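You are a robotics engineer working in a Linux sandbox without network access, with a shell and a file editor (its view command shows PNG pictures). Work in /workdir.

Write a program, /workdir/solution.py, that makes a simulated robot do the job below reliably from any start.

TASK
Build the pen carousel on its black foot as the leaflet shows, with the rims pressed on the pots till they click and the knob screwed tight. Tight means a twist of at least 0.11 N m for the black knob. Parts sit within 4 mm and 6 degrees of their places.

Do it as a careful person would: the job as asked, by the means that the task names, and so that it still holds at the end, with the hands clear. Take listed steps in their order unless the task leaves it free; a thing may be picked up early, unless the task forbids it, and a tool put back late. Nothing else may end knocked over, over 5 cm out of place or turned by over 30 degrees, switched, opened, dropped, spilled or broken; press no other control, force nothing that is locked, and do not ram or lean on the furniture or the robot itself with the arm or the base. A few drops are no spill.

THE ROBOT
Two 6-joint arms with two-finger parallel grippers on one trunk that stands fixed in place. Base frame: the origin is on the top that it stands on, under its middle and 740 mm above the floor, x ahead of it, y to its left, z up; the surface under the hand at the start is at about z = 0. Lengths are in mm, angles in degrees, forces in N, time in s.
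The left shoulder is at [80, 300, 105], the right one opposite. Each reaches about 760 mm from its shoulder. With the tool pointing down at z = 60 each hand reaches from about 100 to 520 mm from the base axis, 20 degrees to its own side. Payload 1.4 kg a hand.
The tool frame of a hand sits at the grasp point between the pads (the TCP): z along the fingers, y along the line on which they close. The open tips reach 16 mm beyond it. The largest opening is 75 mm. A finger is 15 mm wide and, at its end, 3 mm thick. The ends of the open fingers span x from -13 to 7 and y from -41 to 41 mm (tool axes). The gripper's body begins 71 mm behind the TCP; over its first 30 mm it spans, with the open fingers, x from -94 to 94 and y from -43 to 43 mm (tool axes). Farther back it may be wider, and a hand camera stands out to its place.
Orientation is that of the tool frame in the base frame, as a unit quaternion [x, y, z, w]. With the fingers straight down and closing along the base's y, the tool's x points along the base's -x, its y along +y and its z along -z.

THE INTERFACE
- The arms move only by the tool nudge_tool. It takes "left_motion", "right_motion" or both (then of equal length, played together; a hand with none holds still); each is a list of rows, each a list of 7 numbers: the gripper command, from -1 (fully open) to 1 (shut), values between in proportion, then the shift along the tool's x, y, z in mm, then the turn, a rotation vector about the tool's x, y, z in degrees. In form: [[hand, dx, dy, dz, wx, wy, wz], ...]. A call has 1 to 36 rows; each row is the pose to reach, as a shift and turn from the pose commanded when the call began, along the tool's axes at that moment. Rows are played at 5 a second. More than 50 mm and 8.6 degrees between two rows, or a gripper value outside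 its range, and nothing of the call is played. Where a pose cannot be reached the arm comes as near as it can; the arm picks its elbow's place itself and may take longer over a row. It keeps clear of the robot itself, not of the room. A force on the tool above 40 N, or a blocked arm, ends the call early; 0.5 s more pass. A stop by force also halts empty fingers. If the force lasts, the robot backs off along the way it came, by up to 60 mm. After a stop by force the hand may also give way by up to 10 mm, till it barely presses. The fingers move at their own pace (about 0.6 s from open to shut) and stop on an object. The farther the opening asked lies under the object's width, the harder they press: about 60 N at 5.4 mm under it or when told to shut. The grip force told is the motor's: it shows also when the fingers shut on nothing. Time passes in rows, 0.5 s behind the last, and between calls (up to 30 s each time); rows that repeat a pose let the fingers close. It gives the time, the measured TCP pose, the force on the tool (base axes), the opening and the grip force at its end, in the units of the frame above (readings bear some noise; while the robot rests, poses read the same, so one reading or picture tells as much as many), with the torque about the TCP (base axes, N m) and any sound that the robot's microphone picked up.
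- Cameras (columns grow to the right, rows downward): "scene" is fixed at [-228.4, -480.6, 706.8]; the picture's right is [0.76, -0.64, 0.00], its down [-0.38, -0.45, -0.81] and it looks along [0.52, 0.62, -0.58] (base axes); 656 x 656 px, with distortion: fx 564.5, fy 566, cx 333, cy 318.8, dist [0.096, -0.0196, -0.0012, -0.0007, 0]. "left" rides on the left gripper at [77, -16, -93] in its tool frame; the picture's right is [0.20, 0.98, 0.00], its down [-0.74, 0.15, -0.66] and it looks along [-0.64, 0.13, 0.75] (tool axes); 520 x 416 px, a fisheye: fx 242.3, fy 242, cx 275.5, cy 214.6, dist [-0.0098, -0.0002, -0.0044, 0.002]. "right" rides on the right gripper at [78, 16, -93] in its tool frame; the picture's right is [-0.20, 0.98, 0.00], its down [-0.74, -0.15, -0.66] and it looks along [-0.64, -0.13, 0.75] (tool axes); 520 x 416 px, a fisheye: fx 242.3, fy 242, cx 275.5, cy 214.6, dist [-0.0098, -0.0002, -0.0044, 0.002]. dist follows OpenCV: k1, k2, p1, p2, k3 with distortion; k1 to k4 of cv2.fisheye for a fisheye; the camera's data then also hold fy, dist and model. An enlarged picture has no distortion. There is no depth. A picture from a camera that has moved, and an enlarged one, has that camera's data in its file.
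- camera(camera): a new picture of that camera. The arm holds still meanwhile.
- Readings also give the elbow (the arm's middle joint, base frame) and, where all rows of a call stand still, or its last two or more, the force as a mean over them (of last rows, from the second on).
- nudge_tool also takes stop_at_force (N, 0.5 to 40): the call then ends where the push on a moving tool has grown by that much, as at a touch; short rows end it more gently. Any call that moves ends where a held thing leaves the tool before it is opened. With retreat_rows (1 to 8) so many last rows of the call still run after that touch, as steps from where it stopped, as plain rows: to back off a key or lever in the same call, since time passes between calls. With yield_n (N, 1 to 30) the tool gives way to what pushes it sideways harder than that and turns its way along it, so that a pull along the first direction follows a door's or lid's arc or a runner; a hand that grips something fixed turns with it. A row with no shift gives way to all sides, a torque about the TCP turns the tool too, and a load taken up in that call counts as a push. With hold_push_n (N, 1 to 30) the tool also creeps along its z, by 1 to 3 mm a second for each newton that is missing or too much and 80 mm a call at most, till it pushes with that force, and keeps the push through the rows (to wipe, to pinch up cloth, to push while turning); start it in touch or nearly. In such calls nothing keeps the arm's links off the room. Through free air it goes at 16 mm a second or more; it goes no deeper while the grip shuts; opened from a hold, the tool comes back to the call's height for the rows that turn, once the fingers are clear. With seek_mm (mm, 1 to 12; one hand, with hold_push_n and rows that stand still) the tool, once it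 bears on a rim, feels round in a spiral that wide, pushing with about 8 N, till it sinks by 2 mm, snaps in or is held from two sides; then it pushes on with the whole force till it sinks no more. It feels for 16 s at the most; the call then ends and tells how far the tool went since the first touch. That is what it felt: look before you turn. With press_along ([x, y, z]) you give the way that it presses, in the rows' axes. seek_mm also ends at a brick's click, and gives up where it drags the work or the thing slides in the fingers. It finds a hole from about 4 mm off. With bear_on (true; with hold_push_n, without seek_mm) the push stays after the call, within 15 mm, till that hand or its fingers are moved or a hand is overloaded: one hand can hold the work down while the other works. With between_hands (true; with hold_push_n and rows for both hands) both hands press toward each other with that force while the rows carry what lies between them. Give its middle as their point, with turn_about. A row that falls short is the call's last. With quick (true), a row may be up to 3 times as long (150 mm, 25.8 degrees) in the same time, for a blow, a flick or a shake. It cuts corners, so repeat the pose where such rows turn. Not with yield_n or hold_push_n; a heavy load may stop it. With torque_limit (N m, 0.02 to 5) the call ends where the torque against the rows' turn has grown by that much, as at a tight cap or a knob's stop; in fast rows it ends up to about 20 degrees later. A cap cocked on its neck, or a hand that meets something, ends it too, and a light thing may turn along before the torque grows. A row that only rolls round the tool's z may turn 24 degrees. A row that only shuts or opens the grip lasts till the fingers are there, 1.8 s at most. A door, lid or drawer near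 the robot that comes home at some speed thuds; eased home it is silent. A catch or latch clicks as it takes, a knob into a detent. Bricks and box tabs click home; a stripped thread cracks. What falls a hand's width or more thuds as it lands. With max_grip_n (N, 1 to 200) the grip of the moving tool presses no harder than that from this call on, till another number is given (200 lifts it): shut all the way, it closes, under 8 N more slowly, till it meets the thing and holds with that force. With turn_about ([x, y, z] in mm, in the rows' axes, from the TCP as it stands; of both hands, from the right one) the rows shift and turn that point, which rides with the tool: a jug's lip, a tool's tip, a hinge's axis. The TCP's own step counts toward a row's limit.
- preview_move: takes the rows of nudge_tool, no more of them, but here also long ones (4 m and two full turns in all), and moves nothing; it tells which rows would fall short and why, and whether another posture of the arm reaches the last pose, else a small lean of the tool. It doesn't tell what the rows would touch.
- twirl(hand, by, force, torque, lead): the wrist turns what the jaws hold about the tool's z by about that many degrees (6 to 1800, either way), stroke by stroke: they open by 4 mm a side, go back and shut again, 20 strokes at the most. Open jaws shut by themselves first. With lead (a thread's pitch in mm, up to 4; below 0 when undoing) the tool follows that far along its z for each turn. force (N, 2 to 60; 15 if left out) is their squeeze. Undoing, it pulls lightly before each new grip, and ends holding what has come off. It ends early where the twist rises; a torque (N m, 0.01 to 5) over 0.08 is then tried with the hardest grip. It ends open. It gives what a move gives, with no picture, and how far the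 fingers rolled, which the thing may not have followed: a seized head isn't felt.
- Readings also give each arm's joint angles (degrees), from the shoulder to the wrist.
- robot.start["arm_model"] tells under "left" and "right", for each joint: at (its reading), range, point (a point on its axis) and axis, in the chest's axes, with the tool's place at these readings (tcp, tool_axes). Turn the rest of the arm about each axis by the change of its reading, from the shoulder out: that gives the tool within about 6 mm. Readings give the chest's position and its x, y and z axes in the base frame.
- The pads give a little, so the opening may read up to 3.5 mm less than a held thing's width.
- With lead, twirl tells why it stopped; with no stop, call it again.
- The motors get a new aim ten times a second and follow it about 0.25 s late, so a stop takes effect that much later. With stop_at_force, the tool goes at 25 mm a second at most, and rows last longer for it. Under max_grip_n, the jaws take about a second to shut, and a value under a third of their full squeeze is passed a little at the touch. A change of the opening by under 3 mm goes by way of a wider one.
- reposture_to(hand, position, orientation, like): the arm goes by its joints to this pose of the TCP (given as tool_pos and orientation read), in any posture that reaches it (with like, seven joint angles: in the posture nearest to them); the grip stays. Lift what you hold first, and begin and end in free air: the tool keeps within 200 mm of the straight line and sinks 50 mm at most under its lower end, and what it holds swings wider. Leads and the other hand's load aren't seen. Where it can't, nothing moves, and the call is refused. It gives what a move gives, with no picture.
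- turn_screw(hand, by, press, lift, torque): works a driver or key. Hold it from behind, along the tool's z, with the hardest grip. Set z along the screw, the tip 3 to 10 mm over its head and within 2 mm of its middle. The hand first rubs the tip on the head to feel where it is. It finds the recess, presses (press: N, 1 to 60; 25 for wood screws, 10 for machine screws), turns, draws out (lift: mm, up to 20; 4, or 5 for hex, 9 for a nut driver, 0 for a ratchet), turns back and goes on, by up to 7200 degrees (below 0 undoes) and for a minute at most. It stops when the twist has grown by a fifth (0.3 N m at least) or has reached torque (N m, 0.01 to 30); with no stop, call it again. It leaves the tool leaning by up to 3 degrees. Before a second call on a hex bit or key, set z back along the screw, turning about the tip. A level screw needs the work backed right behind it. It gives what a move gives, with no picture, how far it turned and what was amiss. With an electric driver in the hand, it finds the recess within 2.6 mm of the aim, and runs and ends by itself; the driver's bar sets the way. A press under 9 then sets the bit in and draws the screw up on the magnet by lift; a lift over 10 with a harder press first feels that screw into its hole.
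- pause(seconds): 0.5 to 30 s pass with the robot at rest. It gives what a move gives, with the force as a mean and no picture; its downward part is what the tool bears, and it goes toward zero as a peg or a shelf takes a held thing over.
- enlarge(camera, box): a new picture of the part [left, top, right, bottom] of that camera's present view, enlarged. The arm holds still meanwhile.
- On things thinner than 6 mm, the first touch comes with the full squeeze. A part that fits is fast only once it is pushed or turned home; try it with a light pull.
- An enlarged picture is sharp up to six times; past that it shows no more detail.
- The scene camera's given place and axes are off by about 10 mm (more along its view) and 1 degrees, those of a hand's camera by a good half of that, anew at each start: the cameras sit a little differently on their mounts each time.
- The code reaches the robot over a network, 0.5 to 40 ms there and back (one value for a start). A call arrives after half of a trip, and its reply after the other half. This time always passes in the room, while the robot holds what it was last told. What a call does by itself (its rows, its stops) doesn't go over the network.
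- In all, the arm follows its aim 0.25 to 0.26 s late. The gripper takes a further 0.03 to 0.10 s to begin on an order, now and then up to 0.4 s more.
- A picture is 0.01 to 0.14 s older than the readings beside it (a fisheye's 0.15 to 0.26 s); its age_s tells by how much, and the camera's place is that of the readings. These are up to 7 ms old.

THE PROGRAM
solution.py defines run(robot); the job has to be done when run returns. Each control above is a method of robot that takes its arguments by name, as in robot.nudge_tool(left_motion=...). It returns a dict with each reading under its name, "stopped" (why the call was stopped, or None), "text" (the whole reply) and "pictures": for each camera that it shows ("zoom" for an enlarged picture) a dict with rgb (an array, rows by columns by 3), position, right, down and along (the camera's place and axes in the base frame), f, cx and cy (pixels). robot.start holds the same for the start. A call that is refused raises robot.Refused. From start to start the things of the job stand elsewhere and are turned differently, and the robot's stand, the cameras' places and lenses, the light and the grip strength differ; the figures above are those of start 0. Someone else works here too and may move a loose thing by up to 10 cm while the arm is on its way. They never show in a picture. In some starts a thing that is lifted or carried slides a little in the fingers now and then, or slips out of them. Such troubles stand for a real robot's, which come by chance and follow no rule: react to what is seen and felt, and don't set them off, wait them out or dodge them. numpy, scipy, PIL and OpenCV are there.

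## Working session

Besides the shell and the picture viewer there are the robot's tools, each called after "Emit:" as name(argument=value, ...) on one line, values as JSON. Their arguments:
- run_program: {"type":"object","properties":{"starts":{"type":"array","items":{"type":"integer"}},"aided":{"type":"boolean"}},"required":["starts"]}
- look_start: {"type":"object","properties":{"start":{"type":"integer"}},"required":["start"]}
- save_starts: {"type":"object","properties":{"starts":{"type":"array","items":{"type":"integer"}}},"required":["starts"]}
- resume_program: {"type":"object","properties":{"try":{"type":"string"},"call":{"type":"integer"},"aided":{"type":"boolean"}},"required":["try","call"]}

Start 0 reads:
t: 0.0
left_tool_pos: [398.0, 293.1, 116.2]
left_orientation: [-0.002, 1.0, -0.008, -0.004]
left_contact_force: [0.2, -0.1, -0.2]
left_ft_torque: [-0.01, -0.01, 0.0]
left_grip_width: 75.0
left_grasp_force: 0.0
left_joint angles: [0.6, 25.2, 0.0, 75.9, 79.5, 89.1, 0.8]
left_elbow: [192.0, 299.0, 343.9]
right_tool_pos: [397.0, -293.7, 123.2]
right_orientation: [0.004, 1.0, 0.007, -0.009]
right_contact_force: [-0.3, 0.4, -0.7]
right_ft_torque: [0.02, 0.02, 0.04]
right_grip_width: 75.0
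right_grasp_force: 0.0
right_joint angles: [0.6, 25.5, 0.0, 73.9, 81.6, 89.2, 1.0]
right_elbow: [193.1, -299.0, 343.0]
chest position: [-0.0, -0.0, 105.1]
chest axes: [[1.0, 0.0, 0.0], [0.0, 1.0, 0.0], [0.0, 0.0, 1.0]]
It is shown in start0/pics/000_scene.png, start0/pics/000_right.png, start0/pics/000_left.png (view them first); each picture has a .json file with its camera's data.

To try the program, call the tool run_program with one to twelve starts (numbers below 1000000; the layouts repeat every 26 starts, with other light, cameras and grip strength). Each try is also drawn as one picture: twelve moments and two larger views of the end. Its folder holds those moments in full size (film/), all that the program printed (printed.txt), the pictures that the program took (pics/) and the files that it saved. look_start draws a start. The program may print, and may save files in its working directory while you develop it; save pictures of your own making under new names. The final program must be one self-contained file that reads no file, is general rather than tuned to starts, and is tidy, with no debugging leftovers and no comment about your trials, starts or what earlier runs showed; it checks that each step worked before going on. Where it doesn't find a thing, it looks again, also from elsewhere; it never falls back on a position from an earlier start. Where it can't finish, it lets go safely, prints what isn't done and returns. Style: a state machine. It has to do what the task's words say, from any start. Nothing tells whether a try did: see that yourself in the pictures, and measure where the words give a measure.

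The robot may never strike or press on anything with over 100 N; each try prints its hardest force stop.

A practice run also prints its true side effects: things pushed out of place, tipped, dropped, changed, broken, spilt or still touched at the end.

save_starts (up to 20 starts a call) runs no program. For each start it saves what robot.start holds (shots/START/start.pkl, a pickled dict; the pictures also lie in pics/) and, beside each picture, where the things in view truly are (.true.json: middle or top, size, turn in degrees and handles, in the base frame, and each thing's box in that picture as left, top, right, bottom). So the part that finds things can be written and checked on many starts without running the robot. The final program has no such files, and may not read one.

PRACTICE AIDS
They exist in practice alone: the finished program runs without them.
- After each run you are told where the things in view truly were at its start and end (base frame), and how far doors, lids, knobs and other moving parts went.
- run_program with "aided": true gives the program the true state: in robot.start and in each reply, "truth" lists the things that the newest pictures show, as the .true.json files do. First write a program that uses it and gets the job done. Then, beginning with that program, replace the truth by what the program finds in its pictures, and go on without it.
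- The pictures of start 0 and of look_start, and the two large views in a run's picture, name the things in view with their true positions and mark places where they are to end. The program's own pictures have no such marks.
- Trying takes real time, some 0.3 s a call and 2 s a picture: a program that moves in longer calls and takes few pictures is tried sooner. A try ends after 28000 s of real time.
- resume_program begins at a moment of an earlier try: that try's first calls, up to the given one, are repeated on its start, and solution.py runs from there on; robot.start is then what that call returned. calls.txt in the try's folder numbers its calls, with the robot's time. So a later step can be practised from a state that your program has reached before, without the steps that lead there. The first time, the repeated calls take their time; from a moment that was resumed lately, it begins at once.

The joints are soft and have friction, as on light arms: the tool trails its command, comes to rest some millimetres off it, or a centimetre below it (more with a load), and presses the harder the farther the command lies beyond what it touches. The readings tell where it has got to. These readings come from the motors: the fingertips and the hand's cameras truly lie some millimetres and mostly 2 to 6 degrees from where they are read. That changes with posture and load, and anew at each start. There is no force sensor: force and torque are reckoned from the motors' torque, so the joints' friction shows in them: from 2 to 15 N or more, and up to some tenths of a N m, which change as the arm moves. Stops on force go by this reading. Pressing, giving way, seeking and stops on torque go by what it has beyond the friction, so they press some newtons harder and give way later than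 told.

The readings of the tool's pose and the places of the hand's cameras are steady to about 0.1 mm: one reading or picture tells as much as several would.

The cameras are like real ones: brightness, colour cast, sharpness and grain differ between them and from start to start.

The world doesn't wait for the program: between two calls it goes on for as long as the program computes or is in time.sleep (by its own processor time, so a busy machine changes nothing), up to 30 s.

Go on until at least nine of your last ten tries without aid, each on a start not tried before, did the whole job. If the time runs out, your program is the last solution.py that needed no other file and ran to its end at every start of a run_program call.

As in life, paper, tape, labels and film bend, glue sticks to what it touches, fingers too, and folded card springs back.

```bash
cd /workdir; ls -laR . | head -50; cat start0/pics/*.json; nproc; free -g; python3 -V; pip list 2>/dev/null
```

```text
.:
total 16
drwxr-xr-x  4 agent agent 4096 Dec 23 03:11 .
drwxr-xr-x 22 root  root  4096 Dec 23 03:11 ..
drwxr-xr-x  2 agent agent 4096 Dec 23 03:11 pics
drwxr-xr-x  3 agent agent 4096 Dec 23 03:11 start0

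./pics:
total 8
drwxr-xr-x 2 agent agent 4096 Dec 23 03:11 .
drwxr-xr-x 4 agent agent 4096 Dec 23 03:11 ..

./start0:
total 12
drwxr-xr-x 3 agent agent 4096 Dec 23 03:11 .
drwxr-xr-x 4 agent agent 4096 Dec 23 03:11 ..
drwxr-xr-x 2 agent agent 4096 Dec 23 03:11 pics

./start0/pics:
total 1108
drwxr-xr-x 2 agent agent   4096 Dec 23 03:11 .
drwxr-xr-x 3 agent agent   4096 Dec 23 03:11 ..
-rw-r--r-- 1 agent agent    271 Jan  1  1970 000_left.json
-rw-r--r-- 1 agent agent 253215 Jan  1  1970 000_left.png
-rw-r--r-- 1 agent agent    273 Jan  1  1970 000_right.json
-rw-r--r-- 1 agent agent 255281 Jan  1  1970 000_right.png
-rw-r--r-- 1 agent agent    275 Jan  1  1970 000_scene.json
-rw-r--r-- 1 agent agent 600142 Jan  1  1970 000_scene.png
{"position": [322.0, 278.5, 210.7], "right": [-0.2067, 0.9783, -0.0132], "down": [0.744, 0.1659, 0.6472], "along": [0.6354, 0.124, -0.7622], "f": 242.3, "cx": 275.5, "cy": 214.6, "fy": 242.0, "dist": [-0.0098, -0.0002, -0.0044, 0.002], "model": "fisheye", "age_s": 0.203}{"position": [321.3, -278.1, 217.6], "right": [0.2104, 0.9776, 0.0104], "down": [0.748, -0.1678, 0.6421], "along": [0.6295, -0.1273, -0.7665], "f": 242.3, "cx": 275.5, "cy": 214.6, "fy": 242.0, "dist": [-0.0098, -0.0002, -0.0044, 0.002], "model": "fisheye", "age_s": 0.213}{"position": [-228.4, -480.6, 706.8], "right": [0.7646, -0.6445, 0.0], "down": [-0.3751, -0.445, -0.8132], "along": [0.5241, 0.6218, -0.5819], "f": 564.5, "cx": 333.0, "cy": 318.8, "fy": 566.0, "dist": [0.096, -0.0196, -0.0012, -0.0007, 0], "model": "radial", "age_s": 0.036}2
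               total        used        free      shared  buff/cache   available
Mem:               3           0           3           0           0           3
Swap:              0           0           0
Python 3.13.15
```

View /workdir/start0/pics/000_scene.png

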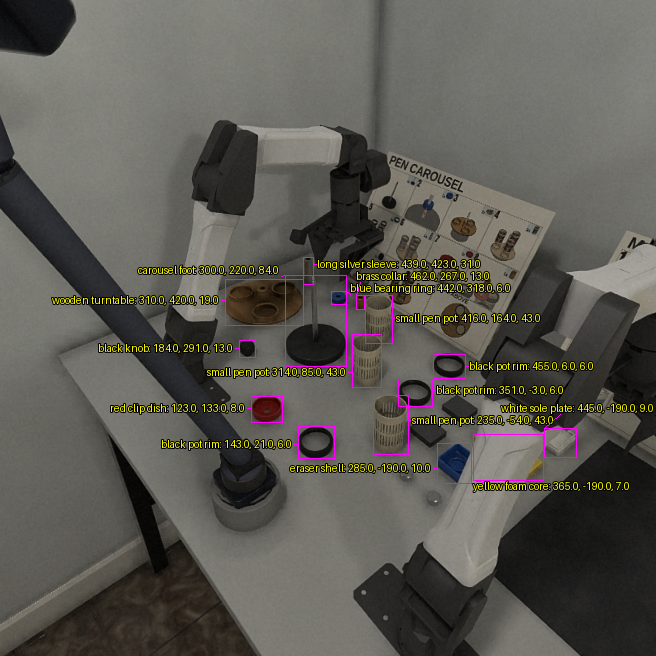

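View /workdir/start0/pics/000_right.png

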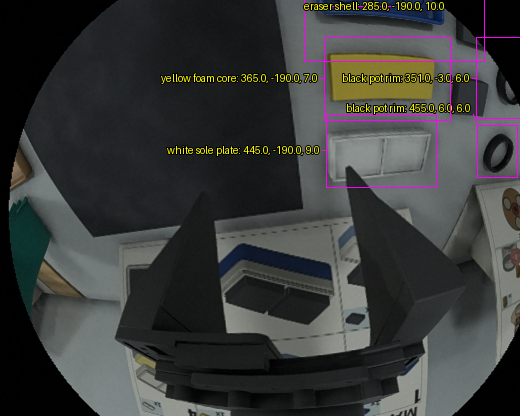

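View /workdir/start0/pics/000_left.png

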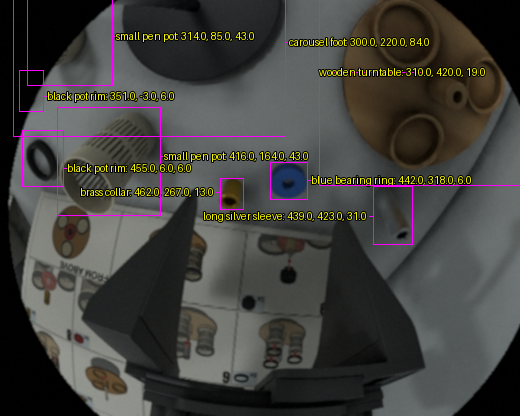

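Emit:
save_starts(starts=[0,1,2,3,4,5,6,7,8,9,10,11,12])

```text
shots/0: start.pkl, pics/000_scene.true.json, pics/000_right.true.json, pics/000_left.true.json
shots/1: start.pkl, pics/000_scene.true.json, pics/000_right.true.json, pics/000_left.true.json
shots/2: start.pkl, pics/000_scene.true.json, pics/000_right.true.json, pics/000_left.true.json
shots/3: start.pkl, pics/000_scene.true.json, pics/000_right.true.json, pics/000_left.true.json
shots/4: start.pkl, pics/000_scene.true.json, pics/000_right.true.json, pics/000_left.true.json
shots/5: start.pkl, pics/000_scene.true.json, pics/000_right.true.json, pics/000_left.true.json
shots/6: start.pkl, pics/000_scene.true.json, pics/000_right.true.json, pics/000_left.true.json
shots/7: start.pkl, pics/000_scene.true.json, pics/000_right.true.json, pics/000_left.true.json
shots/8: start.pkl, pics/000_scene.true.json, pics/000_right.true.json, pics/000_left.true.json
shots/9: start.pkl, pics/000_scene.true.json, pics/000_right.true.json, pics/000_left.true.json
shots/10: start.pkl, pics/000_scene.true.json, pics/000_right.true.json, pics/000_left.true.json
shots/11: start.pkl, pics/000_scene.true.json, pics/000_right.true.json, pics/000_left.true.json
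shots/12: start.pkl, pics/000_scene.true.json, pics/000_right.true.json, pics/000_left.true.json
```

```bash
cd /workdir; cat > solution.py <<'E'
def run(robot):
    print(robot.start['text'])
    print({k:v for k,v in robot.start.items() if k not in('pictures','text')})
    r=robot.enlarge(camera='scene',box=[360,140,570,370])
    print(r['text'])
    r=robot.enlarge(camera='scene',box=[370,150,470,250])
    r=robot.enlarge(camera='scene',box=[450,180,560,290])
    r=robot.enlarge(camera='scene',box=[410,250,530,370])
    r=robot.enlarge(camera='scene',box=[210,240,410,440])
E
python3 -c "import numpy,scipy,cv2,PIL;print(numpy.__version__,scipy.__version__,cv2.__version__)"; python3 -m pip list 2>/dev/null; which gcc g++ cc
```

```text
2.3.5 1.16.1 4.12.0which: no gcc in (/usr/local/sbin:/usr/local/bin:/usr/sbin:/usr/bin:/sbin:/bin)
which: no g++ in (/usr/local/sbin:/usr/local/bin:/usr/sbin:/usr/bin:/sbin:/bin)
which: no cc in (/usr/local/sbin:/usr/local/bin:/usr/sbin:/usr/bin:/sbin:/bin)
```

Emit:
run_program(starts=[0], aided=true)

```text
start 0: the program ran to its end; ended at 0 s after 5 calls; force stops 0; side effects: none; picture: runs/002_start0/film.png
truly, at the start (base frame, mm): blue bearing ring middle [442.0, 318.0, 6.0], turned -170.0 degrees; wooden turntable middle [310.0, 420.0, 19.0], turned -90.0 degrees; long silver sleeve middle [439.0, 423.0, 31.0], turned -17.0 degrees; red clip dish middle [123.0, 133.0, 8.0], turned 106.0 degrees; brass collar middle [462.0, 267.0, 13.0], turned -63.0 degrees; small pen pot middle [235.0, -54.0, 43.0], turned -7.0 degrees; small pen pot middle [314.0, 85.0, 43.0], turned -82.0 degrees; small pen pot middle [416.0, 164.0, 43.0], turned -150.0 degrees; black knob middle [184.0, 291.0, 13.0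], turned -152.0 degrees; black pot rim middle [143.0, 21.0, 6.0], turned -146.0 degrees; black pot rim middle [351.0, -3.0, 6.0], turned 98.0 degrees; black pot rim middle [455.0, 6.0, 6.0], turned 81.0 degrees; yellow foam core middle [365.0, -190.0, 7.0], turned -90.0 degrees; carousel foot middle [300.0, 220.0, 84.0], turned -90.0 degrees; white sole plate middle [445.0, -190.0, 9.0], turned -90.0 degrees; eraser shell middle [285.0, -190.0, 10.0], turned -90.0 degrees
truly, at the end (base frame, mm): blue bearing ring middle [442.0, 318.0, 6.0], turned -170.0 degrees; wooden turntable middle [310.0, 420.0, 19.0], turned -90.0 degrees; long silver sleeve middle [439.0, 423.0, 31.0], turned -17.0 degrees; red clip dish middle [123.0, 133.0, 8.0], turned 106.0 degrees; brass collar middle [462.0, 267.0, 13.0], turned -63.0 degrees; small pen pot middle [235.0, -54.0, 43.0], turned -7.0 degrees; small pen pot middle [314.0, 85.0, 43.0], turned -82.0 degrees; small pen pot middle [416.0, 164.0, 43.0], turned -150.0 degrees; black knob middle [184.0, 291.0, 13.0], turned -152.0 degrees; black pot rim middle [143.0, 21.0, 6.0], turned -146.0 degrees; black pot rim middle [351.0, -3.0, 6.0], turned 98.0 degrees; black pot rim middle [455.0, 6.0, 6.0], turned 81.0 degrees; yellow foam core middle [365.0, -190.0, 7.0], turned -90.0 degrees; carousel foot middle [300.0, 220.0, 84.0], turned -90.0 degrees; white sole plate middle [445.0, -190.0, 9.0], turned -90.0 degrees; eraser shell middle [285.0, -190.0, 10.0], turned -90.0 degrees
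 26.0], 'yaw': -152.0, 'tilt': 0, 'foot_top_z': [0.0, 26.0]}, {'name': 'black pot rim', 'centre': [143.0, 21.0, 6.0], 'size': [59.0, 59.0, 12.0], 'yaw': -146.0, 'tilt': 0, 'foot_top_z': [0.0, 12.0]}, {'name': 'black pot rim', 'centre': [351.0, -3.0, 6.0], 'size': [59.0, 59.0, 12.0], 'yaw': 98.0, 'tilt': 0, 'foot_top_z': [0.0, 12.0]}, {'name': 'black pot rim', 'centre': [455.0, 6.0, 6.0], 'size': [59.0, 59.0, 12.0], 'yaw': 81.0, 'tilt': 0, 'foot_top_z': [0.0, 12.0]}, {'name': 'yellow foam core', 'centre': [365.0, -190.0, 7.0], 'size': [100.0, 41.0, 14.0], 'yaw': -90.0, 'tilt': 0, 'foot_top_z': [0.0, 14.0]}, {'name': 'carousel foot', 'centre': [300.0, 220.0, 84.0], 'size': [120.0, 120.0, 168.0], 'yaw': -90.0, 'tilt': 0, 'foot_top_z': [0.0, 168.0]}, {'name': 'white sole plate', 'centre': [445.0, -190.0, 9.0], 'size': [110.0, 50.0, 17.0], 'yaw': -90.0, 'tilt': 0, 'foot_top_z': [0.0, 17.0]}, {'name': 'eraser shell', 'centre': [285.0, -190.0, 10.0], 'size': [110.0, 50.0, 20.0], 'yaw': -90.0, 'tilt': 0, 'foot_top_z': [0.0, 20.0]}], 'arm_model': {'left': {'at': [0.61, 25.15, 0.0, 75.88, 79.5, 89.12, 0.8], 'range': [[-148.0, 173.0], [-88.0, 118.0], [0.0, 0.0], [2.0, 175.0], [-88.0, 88.0], [2.0, 178.0], [-118.0, 118.0]], 'point': [[60.0, 300.0, -40.9], [80.0, 299.8, 0.0], [80.0, 299.8, 0.0], [192.2, 298.6, 239.0], [444.1, 295.9, 251.0], [482.9, 295.5, 176.7], [443.1, 295.4, 141.7]], 'axis': [[0.0, 0.0, -1.0], [0.0107, 0.9999, 0.0], [0.0, 0.0, 0.0], [0.0107, 0.9999, 0.0], [0.0107, 0.9999, 0.0], [0.9999, -0.0107, -0.0092], [0.0094, 0.0153, 0.9998]], 'slides': [False, False, False, False, False, False, False], 'tcp': [397.9, 293.2, 11.2], 'tool_axes': [[-1.0, -0.0033, 0.0094], [-0.0035, 0.9999, -0.0153], [-0.0094, -0.0153, -0.9998]]}, 'right': {'at': [0.55, 25.46, 0.0, 73.89, 81.59,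 89.15, 0.99], 'range': [[-148.0, 173.0], [-88.0, 118.0], [0.0, 0.0], [2.0, 175.0], [-88.0, 88.0], [2.0, 178.0], [-118.0, 118.0]], 'point': [[60.0, -300.0, -40.9], [80.0, -299.8, 0.0], [80.0, -299.8, 0.0], [193.5, -298.7, 238.4], [444.9, -296.3, 257.8], [483.2, -295.9, 183.2], [443.2, -295.8, 148.5]], 'axis': [[0.0, 0.0, 1.0], [-0.0096, 1.0, 0.0], [0.0, 0.0, 0.0], [-0.0096, 1.0, 0.0], [-0.0096, 1.0, 0.0], [-0.9998, -0.0096, 0.0163], [-0.0165, 0.0146, -0.9998]], 'slides': [False, False, False, False, False, False, False], 'tcp': [397.0, -293.5, 18.3], 'tool_axes': [[-0.9998, 0.0077, 0.0166], [0.008, 0.9999, 0.0145], [-0.0165, 0.0146, -0.9998]]}}}
2.88 times; it has an f, cx and cy of its own
```

```bash
cd /workdir; ls -R runs shots/0 pics| head -80; head -c 6000 runs/002_start0/printed.txt; cat shots/0/pics/000_scene.true.json
```

```text
pics:

runs:
002_start0

runs/002_start0:
calls.txt
film
film.png
pics
printed.txt
solution.py

runs/002_start0/film:
00_0s.png
01_0s.png
02_0s.png
03_0s.png
04_0s.png
05_0s.png
06_0s.png
07_0s.png
08_0s.png
09_0s.png
10_0s.png
11_0s.png

runs/002_start0/pics:
000_left.json
000_left.png
000_right.json
000_right.png
000_scene.json
000_scene.png
001_zoom.json
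001_zoom.png
002_zoom.json
002_zoom.png
003_zoom.json
003_zoom.png
004_zoom.json
004_zoom.png
005_zoom.json
005_zoom.png

shots/0:
pics
start.pkl

shots/0/pics:
000_left.json
000_left.png
000_left.true.json
000_right.json
000_right.png
000_right.true.json
000_scene.json
000_scene.png
000_scene.true.json
t: 0.0
left_tool_pos: [398.0, 293.1, 116.2]
left_orientation: [-0.002, 1.0, -0.008, -0.004]
left_contact_force: [0.2, -0.1, -0.2]
left_ft_torque: [-0.01, -0.01, 0.0]
left_grip_width: 75.0
left_grasp_force: 0.0
left_joint angles: [0.6, 25.2, 0.0, 75.9, 79.5, 89.1, 0.8]
left_elbow: [192.0, 299.0, 343.9]
right_tool_pos: [397.0, -293.7, 123.2]
right_orientation: [0.004, 1.0, 0.007, -0.009]
right_contact_force: [-0.3, 0.4, -0.7]
right_ft_torque: [0.02, 0.02, 0.04]
right_grip_width: 75.0
right_grasp_force: 0.0
right_joint angles: [0.6, 25.5, 0.0, 73.9, 81.6, 89.2, 1.0]
right_elbow: [193.1, -299.0, 343.0]
chest position: [-0.0, -0.0, 105.1]
chest axes: [[1.0, 0.0, 0.0], [0.0, 1.0, 0.0], [0.0, 0.0, 1.0]]
{'stopped': None, 't': 0.0, 'left_tool_pos': [398.0, 293.1, 116.2], 'left_orientation': [-0.002, 1.0, -0.008, -0.004], 'left_contact_force': [0.2, -0.1, -0.2], 'left_ft_torque': [-0.01, -0.01, 0.0], 'left_grip_width': 75.0, 'left_grasp_force': 0.0, 'left_joint angles': [0.6, 25.2, 0.0, 75.9, 79.5, 89.1, 0.8], 'left_elbow': [192.0, 299.0, 343.9], 'right_tool_pos': [397.0, -293.7, 123.2], 'right_orientation': [0.004, 1.0, 0.007, -0.009], 'right_contact_force': [-0.3, 0.4, -0.7], 'right_ft_torque': [0.02, 0.02, 0.04], 'right_grip_width': 75.0, 'right_grasp_force': 0.0, 'right_joint angles': [0.6, 25.5, 0.0, 73.9, 81.6, 89.2, 1.0], 'right_elbow': [193.1, -299.0, 343.0], 'chest position': [-0.0, -0.0, 105.1], 'chest axes': [[1.0, 0.0, 0.0], [0.0, 1.0, 0.0], [0.0, 0.0, 1.0]], 'truth':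 [{'name': 'blue bearing ring', 'centre': [442.0, 318.0, 6.0], 'size': [34.0, 34.0, 12.0], 'yaw': -170.0, 'tilt': 0, 'foot_top_z': [0.0, 12.0]}, {'name': 'wooden turntable', 'centre': [310.0, 420.0, 19.0], 'size': [174.0, 174.0, 38.0], 'yaw': -90.0, 'tilt': 0, 'foot_top_z': [0.0, 38.0]}, {'name': 'long silver sleeve', 'centre': [439.0, 423.0, 31.0], 'size': [21.0, 21.0, 62.0], 'yaw': -17.0, 'tilt': 0, 'foot_top_z': [0.0, 62.0]}, {'name': 'red clip dish', 'centre': [123.0, 133.0, 8.0], 'size': [53.0, 53.0, 15.0], 'yaw': 106.0, 'tilt': 0, 'foot_top_z': [0.0, 15.0]}, {'name': 'brass collar', 'centre': [462.0, 267.0, 13.0], 'size': [19.0, 19.0, 26.0], 'yaw': -63.0, 'tilt': 0, 'foot_top_z': [0.0, 26.0]}, {'name': 'small pen pot', 'centre': [235.0, -54.0, 43.0], 'size': [52.0, 52.0, 85.0], 'yaw': -7.0, 'tilt': 0, 'foot_top_z': [0.0, 85.0]}, {'name': 'small pen pot', 'centre': [314.0, 85.0, 43.0], 'size': [52.0, 52.0, 85.0], 'yaw': -82.0, 'tilt': 0, 'foot_top_z': [0.0, 85.0]}, {'name': 'small pen pot', 'centre': [416.0, 164.0, 43.0], 'size': [52.0, 52.0, 85.0], 'yaw': -150.0, 'tilt': 0, 'foot_top_z': [0.0, 85.0]}, {'name': 'black knob', 'centre': [184.0, 291.0, 13.0], 'size': [30.0, 30.0, 26.0], 'yaw': -152.0, 'tilt': 0, 'foot_top_z': [0.0, 26.0]}, {'name': 'black pot rim', 'centre': [143.0, 21.0, 6.0], 'size': [59.0, 59.0, 12.0], 'yaw': -146.0, 'tilt': 0, 'foot_top_z': [0.0, 12.0]}, {'name': 'black pot rim', 'centre': [351.0, -3.0, 6.0], 'size': [59.0, 59.0, 12.0], 'yaw': 98.0, 'tilt': 0, 'foot_top_z': [0.0, 12.0]}, {'name': 'black pot rim', 'centre': [455.0, 6.0, 6.0], 'size': [59.0, 59.0, 12.0], 'yaw': 81.0, 'tilt': 0, 'foot_top_z': [0.0, 12.0]}, {'name': 'yellow foam core', 'centre': [365.0, -190.0, 7.0], 'size': [100.0, 41.0, 14.0], 'yaw': -90.0, 'tilt': 0, 'foot_top_z': [0.0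, 14.0]}, {'name': 'carousel foot', 'centre': [300.0, 220.0, 84.0], 'size': [120.0, 120.0, 168.0], 'yaw': -90.0, 'tilt': 0, 'foot_top_z': [0.0, 168.0]}, {'name': 'white sole plate', 'centre': [445.0, -190.0, 9.0], 'size': [110.0, 50.0, 17.0], 'yaw': -90.0, 'tilt': 0, 'foot_top_z': [0.0, 17.0]}, {'name': 'eraser shell', 'centre': [285.0, -190.0, 10.0], 'size': [110.0, 50.0, 20.0], 'yaw': -90.0, 'tilt': 0, 'foot_top_z': [0.0, 20.0]}], 'arm_model': {'left': {'at': [0.61, 25.15, 0.0, 75.88, 79.5, 89.12, 0.8], 'range': [[-148.0, 173.0], [-88.0, 118.0], [0.0, 0.0], [2.0, 175.0], [-88.0, 88.0], [2.0, 178.0], [-118.0, 118.0]], 'point': [[60.0, 300.0, -40.9], [80.0, 299.8, 0.0], [80.0, 299.8, 0.0], [192.2, 298.6, 239.0], [444.1, 295.9, 251.0], [482.9, 295.5, 176.7], [443.1, 295.4, 141.7]], 'axis': [[0.0, 0.0, -1.0], [0.0107, 0.9999, 0.0], [0.0, 0.0, 0.0], [0.0107, 0.9999, 0.0], [0.0107, 0.9999, 0.0], [0.9999, -0.0107, -0.0092], [0.0094, 0.0153, 0.9998]], 'slides': [False, False, False, False, False, False, False], 'tcp': [397.9, 293.2, 11.2], 'tool_axes': [[-1.0, -0.0033, 0.0094], [-0.0035, 0.9999, -0.0153], [-0.0094, -0.0153, -0.9998]]}, 'right': {'at': [0.55, 25.46, 0.0, 73.89, 81.59, 89.15, 0.99], 'range': [[-148.0, 173.0], [-88.0, 118.0], [0.0, 0.0], [2.0, 175.0], [-88.0, 88.0], [2.0, 178.0], [-118.0, 118.0]], 'point': [[60.0, -300.0, -40.9], [80.0, -299.8, 0.0], [80.0, -299.8, 0.0], [193.5, -298.7, 238.4], [444.9, -296.3, 257.8], [483.2, -295.9, 183.2], [443.2, -295.8, 148.5]], 'axis': [[0.0, 0.0, 1.0], [-0.0096, 1.0, 0.0], [0.0, 0.0, 0.0], [-0.0096, 1.0, 0.0], [-0.0096, 1.0, 0.0], [-0.9998, -0.0096, 0.0163], [-0.0165, 0.0146, -0.9998]], 'slides': [False, False, False, False, False, False, False], 'tcp': [397.0, -293.5, 18.3], 'tool_axes': [[-0.9998, 0.0077, 0.0166], [0.008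, 0.9999, 0.0145], [-0.0165, 0.0146, -0.9998]]}}}
2.88 times; it has an f, cx and cy of its own
{"time_s": 0.0, "things": [{"name": "blue bearing ring", "centre": [442.0, 318.0, 6.0], "size": [34.0, 34.0, 12.0], "yaw": -170.0, "tilt": 0, "foot_top_z": [0.0, 12.0], "box": [331, 291, 346, 304]}, {"name": "wooden turntable", "centre": [310.0, 420.0, 19.0], "size": [174.0, 174.0, 38.0], "yaw": -90.0, "tilt": 0, "foot_top_z": [0.0, 38.0], "box": [225, 279, 303, 325]}, {"name": "long silver sleeve", "centre": [439.0, 423.0, 31.0], "size": [21.0, 21.0, 62.0], "yaw": -17.0, "tilt": 0, "foot_top_z": [0.0, 62.0], "box": [303, 257, 313, 284]}, {"name": "red clip dish", "centre": [123.0, 133.0, 8.0], "size": [53.0, 53.0, 15.0], "yaw": 106.0, "tilt": 0, "foot_top_z": [0.0, 15.0], "box": [251, 396, 282, 422]}, {"name": "brass collar", "centre": [462.0, 267.0, 13.0], "size": [19.0, 19.0, 26.0], "yaw": -63.0, "tilt": 0, "foot_top_z": [0.0, 26.0], "box": [356, 295, 364, 309]}, {"name": "small pen pot", "centre": [235.0, -54.0, 43.0], "size": [52.0, 52.0, 85.0], "yaw": -7.0, "tilt": 0, "foot_top_z": [0.0, 85.0], "box": [373, 395, 408, 454]}, {"name": "small pen pot", "centre": [314.0, 85.0, 43.0], "size": [52.0, 52.0, 85.0], "yaw": -82.0, "tilt": 0, "foot_top_z": [0.0, 85.0], "box": [352, 334, 381, 387]}, {"name": "small pen pot", "centre": [416.0, 164.0, 43.0], "size": [52.0, 52.0, 85.0], "yaw": -150.0, "tilt": 0, "foot_top_z": [0.0, 85.0], "box": [365, 295, 392, 343]}, {"name": "black knob", "centre": [184.0, 291.0, 13.0], "size": [30.0, 30.0, 26.0], "yaw": -152.0, "tilt": 0, "foot_top_z": [0.0, 26.0], "box": [239, 340, 255, 357]}, {"name": "black pot rim", "centre": [143.0, 21.0, 6.0], "size": [59.0, 59.0, 12.0], "yaw": -146.0, "tilt": 0, "foot_top_z": [0.0, 12.0], "box": [298, 426, 334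, 458]}, {"name": "black pot rim", "centre": [351.0, -3.0, 6.0], "size": [59.0, 59.0, 12.0], "yaw": 98.0, "tilt": 0, "foot_top_z": [0.0, 12.0], "box": [398, 379, 432, 406]}, {"name": "black pot rim", "centre": [455.0, 6.0, 6.0], "size": [59.0, 59.0, 12.0], "yaw": 81.0, "tilt": 0, "foot_top_z": [0.0, 12.0], "box": [433, 354, 465, 378]}, {"name": "yellow foam core", "centre": [365.0, -190.0, 7.0], "size": [100.0, 41.0, 14.0], "yaw": -90.0, "tilt": 0, "foot_top_z": [0.0, 14.0], "box": [473, 434, 543, 480]}, {"name": "carousel foot", "centre": [300.0, 220.0, 84.0], "size": [120.0, 120.0, 168.0], "yaw": -90.0, "tilt": 0, "foot_top_z": [0.0, 168.0], "box": [285, 275, 346, 366]}, {"name": "white sole plate", "centre": [445.0, -190.0, 9.0], "size": [110.0, 50.0, 17.0], "yaw": -90.0, "tilt": 0, "foot_top_z": [0.0, 17.0], "box": [544, 428, 576, 457]}, {"name": "eraser shell", "centre": [285.0, -190.0, 10.0], "size": [110.0, 50.0, 20.0], "yaw": -90.0, "tilt": 0, "foot_top_z": [0.0, 20.0], "box": [437, 443, 471, 483]}]}
```

View /workdir/runs/002_start0/pics/001_zoom.png

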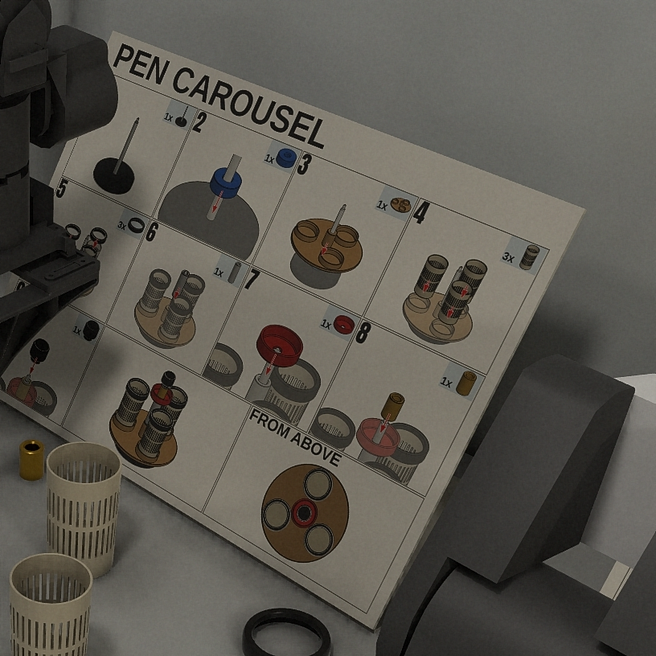

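View /workdir/runs/002_start0/pics/005_zoom.png

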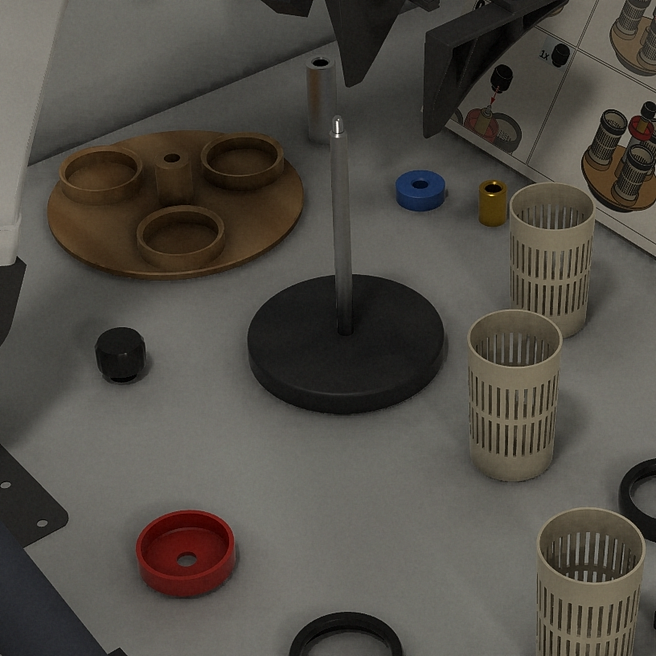

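```bash
cd /workdir; cat > /tmp/a.py <<'E'
import json,glob,pickle,numpy as np,cv2
ims=[]
for s in range(13):
    T={}
    for c in('scene','left','right'):
        for t in json.load(open(f'shots/{s}/pics/000_{c}.true.json'))['things']:
            T[(t['name'],tuple(t['centre']))]=t
    print('start',s)
    print('  '+'; '.join(f"{k[0]} {int(k[1][0])},{int(k[1][1])} {[int(v) for v in t['size']]}" for k,t in sorted(T.items())))
    d=pickle.load(open(f'shots/{s}/start.pkl','rb'))
    print('  ',d['pictures']['scene']['position'],d['left_tool_pos'],d['right_tool_pos'])
    ims.append(d['pictures']['scene']['rgb'][:,:,::-1])
cv2.imwrite('/tmp/m1.png',np.vstack([np.hstack(ims[1:4]),np.hstack(ims[4:7])]))
cv2.imwrite('/tmp/m2.png',np.vstack([np.hstack(ims[7:10]),np.hstack(ims[10:13])]))
E
python3 /tmp/a.py
```

```text
start 0
  black knob 184,291 [30, 30, 26]; black pot rim 143,21 [59, 59, 12]; black pot rim 351,-3 [59, 59, 12]; black pot rim 455,6 [59, 59, 12]; blue bearing ring 442,318 [34, 34, 12]; brass collar 462,267 [19, 19, 26]; carousel foot 300,220 [120, 120, 168]; eraser shell 285,-190 [110, 50, 20]; long silver sleeve 439,423 [21, 21, 62]; red clip dish 123,133 [53, 53, 15]; small pen pot 235,-54 [52, 52, 85]; small pen pot 314,85 [52, 52, 85]; small pen pot 416,164 [52, 52, 85]; white sole plate 445,-190 [110, 50, 17]; wooden turntable 310,420 [174, 174, 38]; yellow foam core 365,-190 [100, 41, 14]
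   [-228.4 -480.6  706.8] [398.0, 293.1, 116.2] [397.0, -293.7, 123.2]
start 1
  black knob 332,-98 [30, 30, 26]; black pot rim 131,-134 [59, 59, 12]; black pot rim 221,-101 [59, 59, 12]; black pot rim 474,-154 [59, 59, 12]; blue bearing ring 433,175 [34, 34, 12]; brass collar 245,-25 [19, 19, 26]; eraser shell 285,-290 [110, 50, 20]; grey felt pad 380,-182 [46, 40, 13]; long silver sleeve 453,111 [21, 21, 62]; red clip dish 451,288 [53, 53, 15]; small pen pot 161,86 [52, 52, 85]; small pen pot 381,-1 [52, 52, 85]; small pen pot 470,16 [52, 52, 85]; white sole plate 445,-290 [110, 50, 17]; wooden turntable 254,313 [174, 174, 38]; yellow foam core 365,-290 [100, 41, 14]
   [   4.1 -157.9  994. ] [398.1, 292.7, 113.1] [398.2, -292.9, 121.3]
start 2
  black knob 467,57 [30, 30, 26]; black pot rim 90,-117 [59, 59, 12]; black pot rim 96,2 [59, 59, 12]; black pot rim 240,-71 [59, 59, 12]; blue bearing ring 132,227 [34, 34, 12]; brass collar 344,12 [19, 19, 26]; eraser shell 285,-290 [110, 50, 20]; grey felt pad 380,-182 [46, 40, 13]; long silver sleeve 273,-2 [21, 21, 62]; red clip dish 438,137 [53, 53, 15]; small pen pot 137,126 [52, 52, 85]; small pen pot 452,-61 [52, 52, 85]; small pen pot 455,-142 [52, 52, 85]; white sole plate 445,-290 [110, 50, 17]; wooden turntable 324,304 [174, 174, 38]; yellow foam core 365,-290 [100, 41, 14]
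   [-167.1 -315.1  895.9] [397.6, 293.2, 112.7] [397.9, -293.9, 121.3]
start 3
  black knob 139,189 [30, 30, 26]; black pot rim 74,122 [59, 59, 12]; black pot rim 277,-7 [59, 59, 12]; black pot rim 368,22 [59, 59, 12]; blue bearing ring 186,131 [34, 34, 12]; brass collar 228,323 [19, 19, 26]; carousel foot 300,220 [120, 120, 168]; eraser shell 285,-190 [110, 50, 20]; long silver sleeve 475,20 [21, 21, 62]; red clip dish 457,196 [53, 53, 15]; small pen pot 158,423 [52, 52, 85]; small pen pot 294,109 [52, 52, 85]; small pen pot 460,109 [52, 52, 85]; white sole plate 445,-190 [110, 50, 17]; wooden turntable 373,414 [174, 174, 38]; yellow foam core 365,-190 [100, 41, 14]
   [  56.1  190.9 1043.8] [398.1, 293.4, 111.9] [399.3, -293.6, 121.2]
start 4
  black knob 394,120 [30, 30, 26]; black pot rim 235,337 [59, 59, 12]; black pot rim 436,422 [59, 59, 12]; black pot rim 455,-18 [59, 59, 12]; blue bearing ring 342,377 [34, 34, 12]; brass collar 383,350 [19, 19, 26]; carousel foot 509,297 [120, 120, 168]; grey felt pad 296,83 [46, 40, 13]; leaflet 343,-336 [420, 193, 265]; long silver sleeve 601,339 [21, 21, 62]; red clip dish 566,172 [53, 53, 15]; round magnet 205,120 [20, 20, 12]; small pen pot 388,245 [52, 52, 85]; small pen pot 451,194 [52, 52, 85]; small pen pot 498,113 [52, 52, 85]; wooden turntable 637,470 [174, 174, 38]
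   [-786.3  224.5 1537.7] [398.0, 293.3, 124.0] [309.5, -294.9, 292.0]
start 5
  black knob 303,-30 [30, 30, 26]; black pot rim 267,-108 [59, 59, 12]; black pot rim 457,47 [59, 59, 12]; black pot rim 478,-170 [59, 59, 12]; blue bearing ring 194,124 [34, 34, 12]; brass collar 245,8 [19, 19, 26]; eraser shell 285,-290 [110, 50, 20]; grey felt pad 380,-182 [46, 40, 13]; long silver sleeve 362,-8 [21, 21, 62]; red clip dish 412,128 [53, 53, 15]; small pen pot 47,-119 [52, 52, 85]; small pen pot 121,60 [52, 52, 85]; small pen pot 458,301 [52, 52, 85]; white sole plate 445,-290 [110, 50, 17]; wooden turntable 255,314 [174, 174, 38]; yellow foam core 365,-290 [100, 41, 14]
   [  24.1 -174.  1065.3] [398.2, 293.4, 112.1] [398.4, -293.7, 120.8]
start 6
  black knob 180,-42 [30, 30, 26]; black pot rim 206,-116 [59, 59, 12]; black pot rim 358,-95 [59, 59, 12]; black pot rim 508,-162 [59, 59, 12]; blue bearing ring 135,179 [34, 34, 12]; brass collar 238,-14 [19, 19, 26]; eraser shell 285,-290 [110, 50, 20]; grey felt pad 380,-182 [46, 40, 13]; long silver sleeve 164,284 [21, 21, 62]; red clip dish 413,153 [53, 53, 15]; small pen pot 175,63 [52, 52, 85]; small pen pot 331,-11 [52, 52, 85]; small pen pot 463,67 [52, 52, 85]; white sole plate 445,-290 [110, 50, 17]; wooden turntable 335,302 [174, 174, 38]; yellow foam core 365,-290 [100, 41, 14]
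   [-262.6 -427.1  748. ] [397.7, 292.5, 111.7] [398.8, -294.0, 121.4]
start 7
  black knob 162,-23 [30, 30, 26]; black pot rim 142,-94 [59, 59, 12]; black pot rim 327,-108 [59, 59, 12]; black pot rim 344,-31 [59, 59, 12]; blue bearing ring 187,137 [34, 34, 12]; brass collar 453,262 [19, 19, 26]; eraser shell 285,-290 [110, 50, 20]; grey felt pad 380,-182 [46, 40, 13]; long silver sleeve 399,180 [21, 21, 62]; red clip dish 457,57 [53, 53, 15]; small pen pot 160,95 [52, 52, 85]; small pen pot 238,-20 [52, 52, 85]; small pen pot 428,-28 [52, 52, 85]; white sole plate 445,-290 [110, 50, 17]; wooden turntable 293,303 [174, 174, 38]; yellow foam core 365,-290 [100, 41, 14]
   [ -57.7 -191.9 1358.6] [397.7, 292.7, 113.2] [398.0, -294.0, 121.2]
start 8
  black knob 439,79 [30, 30, 26]; black pot rim 130,47 [59, 59, 12]; black pot rim 337,-13 [59, 59, 12]; black pot rim 377,-106 [59, 59, 12]; blue bearing ring 112,221 [34, 34, 12]; brass collar 214,245 [19, 19, 26]; eraser shell 285,-290 [110, 50, 20]; grey felt pad 380,-182 [46, 40, 13]; long silver sleeve 122,145 [21, 21, 62]; red clip dish 427,148 [53, 53, 15]; small pen pot 154,-88 [52, 52, 85]; small pen pot 467,-7 [52, 52, 85]; small pen pot 544,-144 [52, 52, 85]; white sole plate 445,-290 [110, 50, 17]; wooden turntable 386,328 [174, 174, 38]; yellow foam core 365,-290 [100, 41, 14]
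   [  -5.5 -403.6  895.4] [397.6, 293.6, 113.5] [398.3, -294.3, 121.8]
start 9
  black knob 348,-91 [30, 30, 26]; black pot rim 134,-31 [59, 59, 12]; black pot rim 246,-93 [59, 59, 12]; black pot rim 411,16 [59, 59, 12]; blue bearing ring 361,263 [34, 34, 12]; brass collar 455,-139 [19, 19, 26]; eraser shell 285,-290 [110, 50, 20]; grey felt pad 380,-182 [46, 40, 13]; long silver sleeve 377,212 [21, 21, 62]; red clip dish 75,113 [53, 53, 15]; small pen pot 164,61 [52, 52, 85]; small pen pot 295,7 [52, 52, 85]; small pen pot 420,107 [52, 52, 85]; white sole plate 445,-290 [110, 50, 17]; wooden turntable 221,299 [174, 174, 38]; yellow foam core 365,-290 [100, 41, 14]
   [-158.2 -424.6  845.6] [397.9, 293.5, 113.7] [397.3, -293.7, 122.2]
start 10
  black knob 499,80 [30, 30, 26]; black pot rim 216,334 [59, 59, 12]; black pot rim 416,60 [59, 59, 12]; black pot rim 481,155 [59, 59, 12]; blue bearing ring 324,382 [34, 34, 12]; brass collar 737,363 [19, 19, 26]; carousel foot 509,297 [120, 120, 168]; grey felt pad 296,83 [46, 40, 13]; leaflet 343,-336 [420, 193, 265]; long silver sleeve 683,326 [21, 21, 62]; red clip dish 559,185 [53, 53, 15]; small pen pot 334,261 [52, 52, 85]; small pen pot 394,428 [52, 52, 85]; small pen pot 400,198 [52, 52, 85]; white sole plate 322,-95 [110, 50, 17]; wooden turntable 631,446 [174, 174, 38]
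   [ 238.   428.9 1169.2] [397.5, 293.7, 142.1] [308.0, -293.9, 175.9]
start 11
  black knob 256,-25 [30, 30, 26]; black pot rim 117,77 [59, 59, 12]; black pot rim 345,0 [59, 59, 12]; black pot rim 438,1 [59, 59, 12]; blue bearing ring 177,418 [34, 34, 12]; brass collar 158,287 [19, 19, 26]; carousel foot 300,220 [120, 120, 168]; eraser shell 285,-190 [110, 50, 20]; long silver sleeve 485,374 [21, 21, 62]; red clip dish 419,256 [53, 53, 15]; small pen pot 218,97 [52, 52, 85]; small pen pot 345,93 [52, 52, 85]; small pen pot 449,142 [52, 52, 85]; white sole plate 445,-190 [110, 50, 17]; wooden turntable 331,401 [174, 174, 38]; yellow foam core 365,-190 [100, 41, 14]
   [ -75.5 -347.3  898.9] [397.0, 292.0, 112.9] [397.9, -293.6, 121.4]
start 12
  black knob 245,150 [30, 30, 26]; black pot rim 264,281 [59, 59, 12]; black pot rim 337,362 [59, 59, 12]; black pot rim 434,51 [59, 59, 12]; blue bearing ring 448,383 [34, 34, 12]; brass collar 534,90 [19, 19, 26]; carousel foot 509,297 [120, 120, 168]; grey felt pad 296,83 [46, 40, 13]; leaflet 343,-336 [420, 193, 265]; long silver sleeve 415,455 [21, 21, 62]; red clip dish 614,207 [53, 53, 15]; round magnet 205,120 [20, 20, 12]; small pen pot 373,145 [52, 52, 85]; small pen pot 373,514 [52, 52, 85]; small pen pot 532,169 [52, 52, 85]; wooden turntable 663,427 [174, 174, 38]
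   [-1127.3     8.3  1054.9] [397.8, 292.6, 124.5] [309.3, -294.8, 292.2]
```

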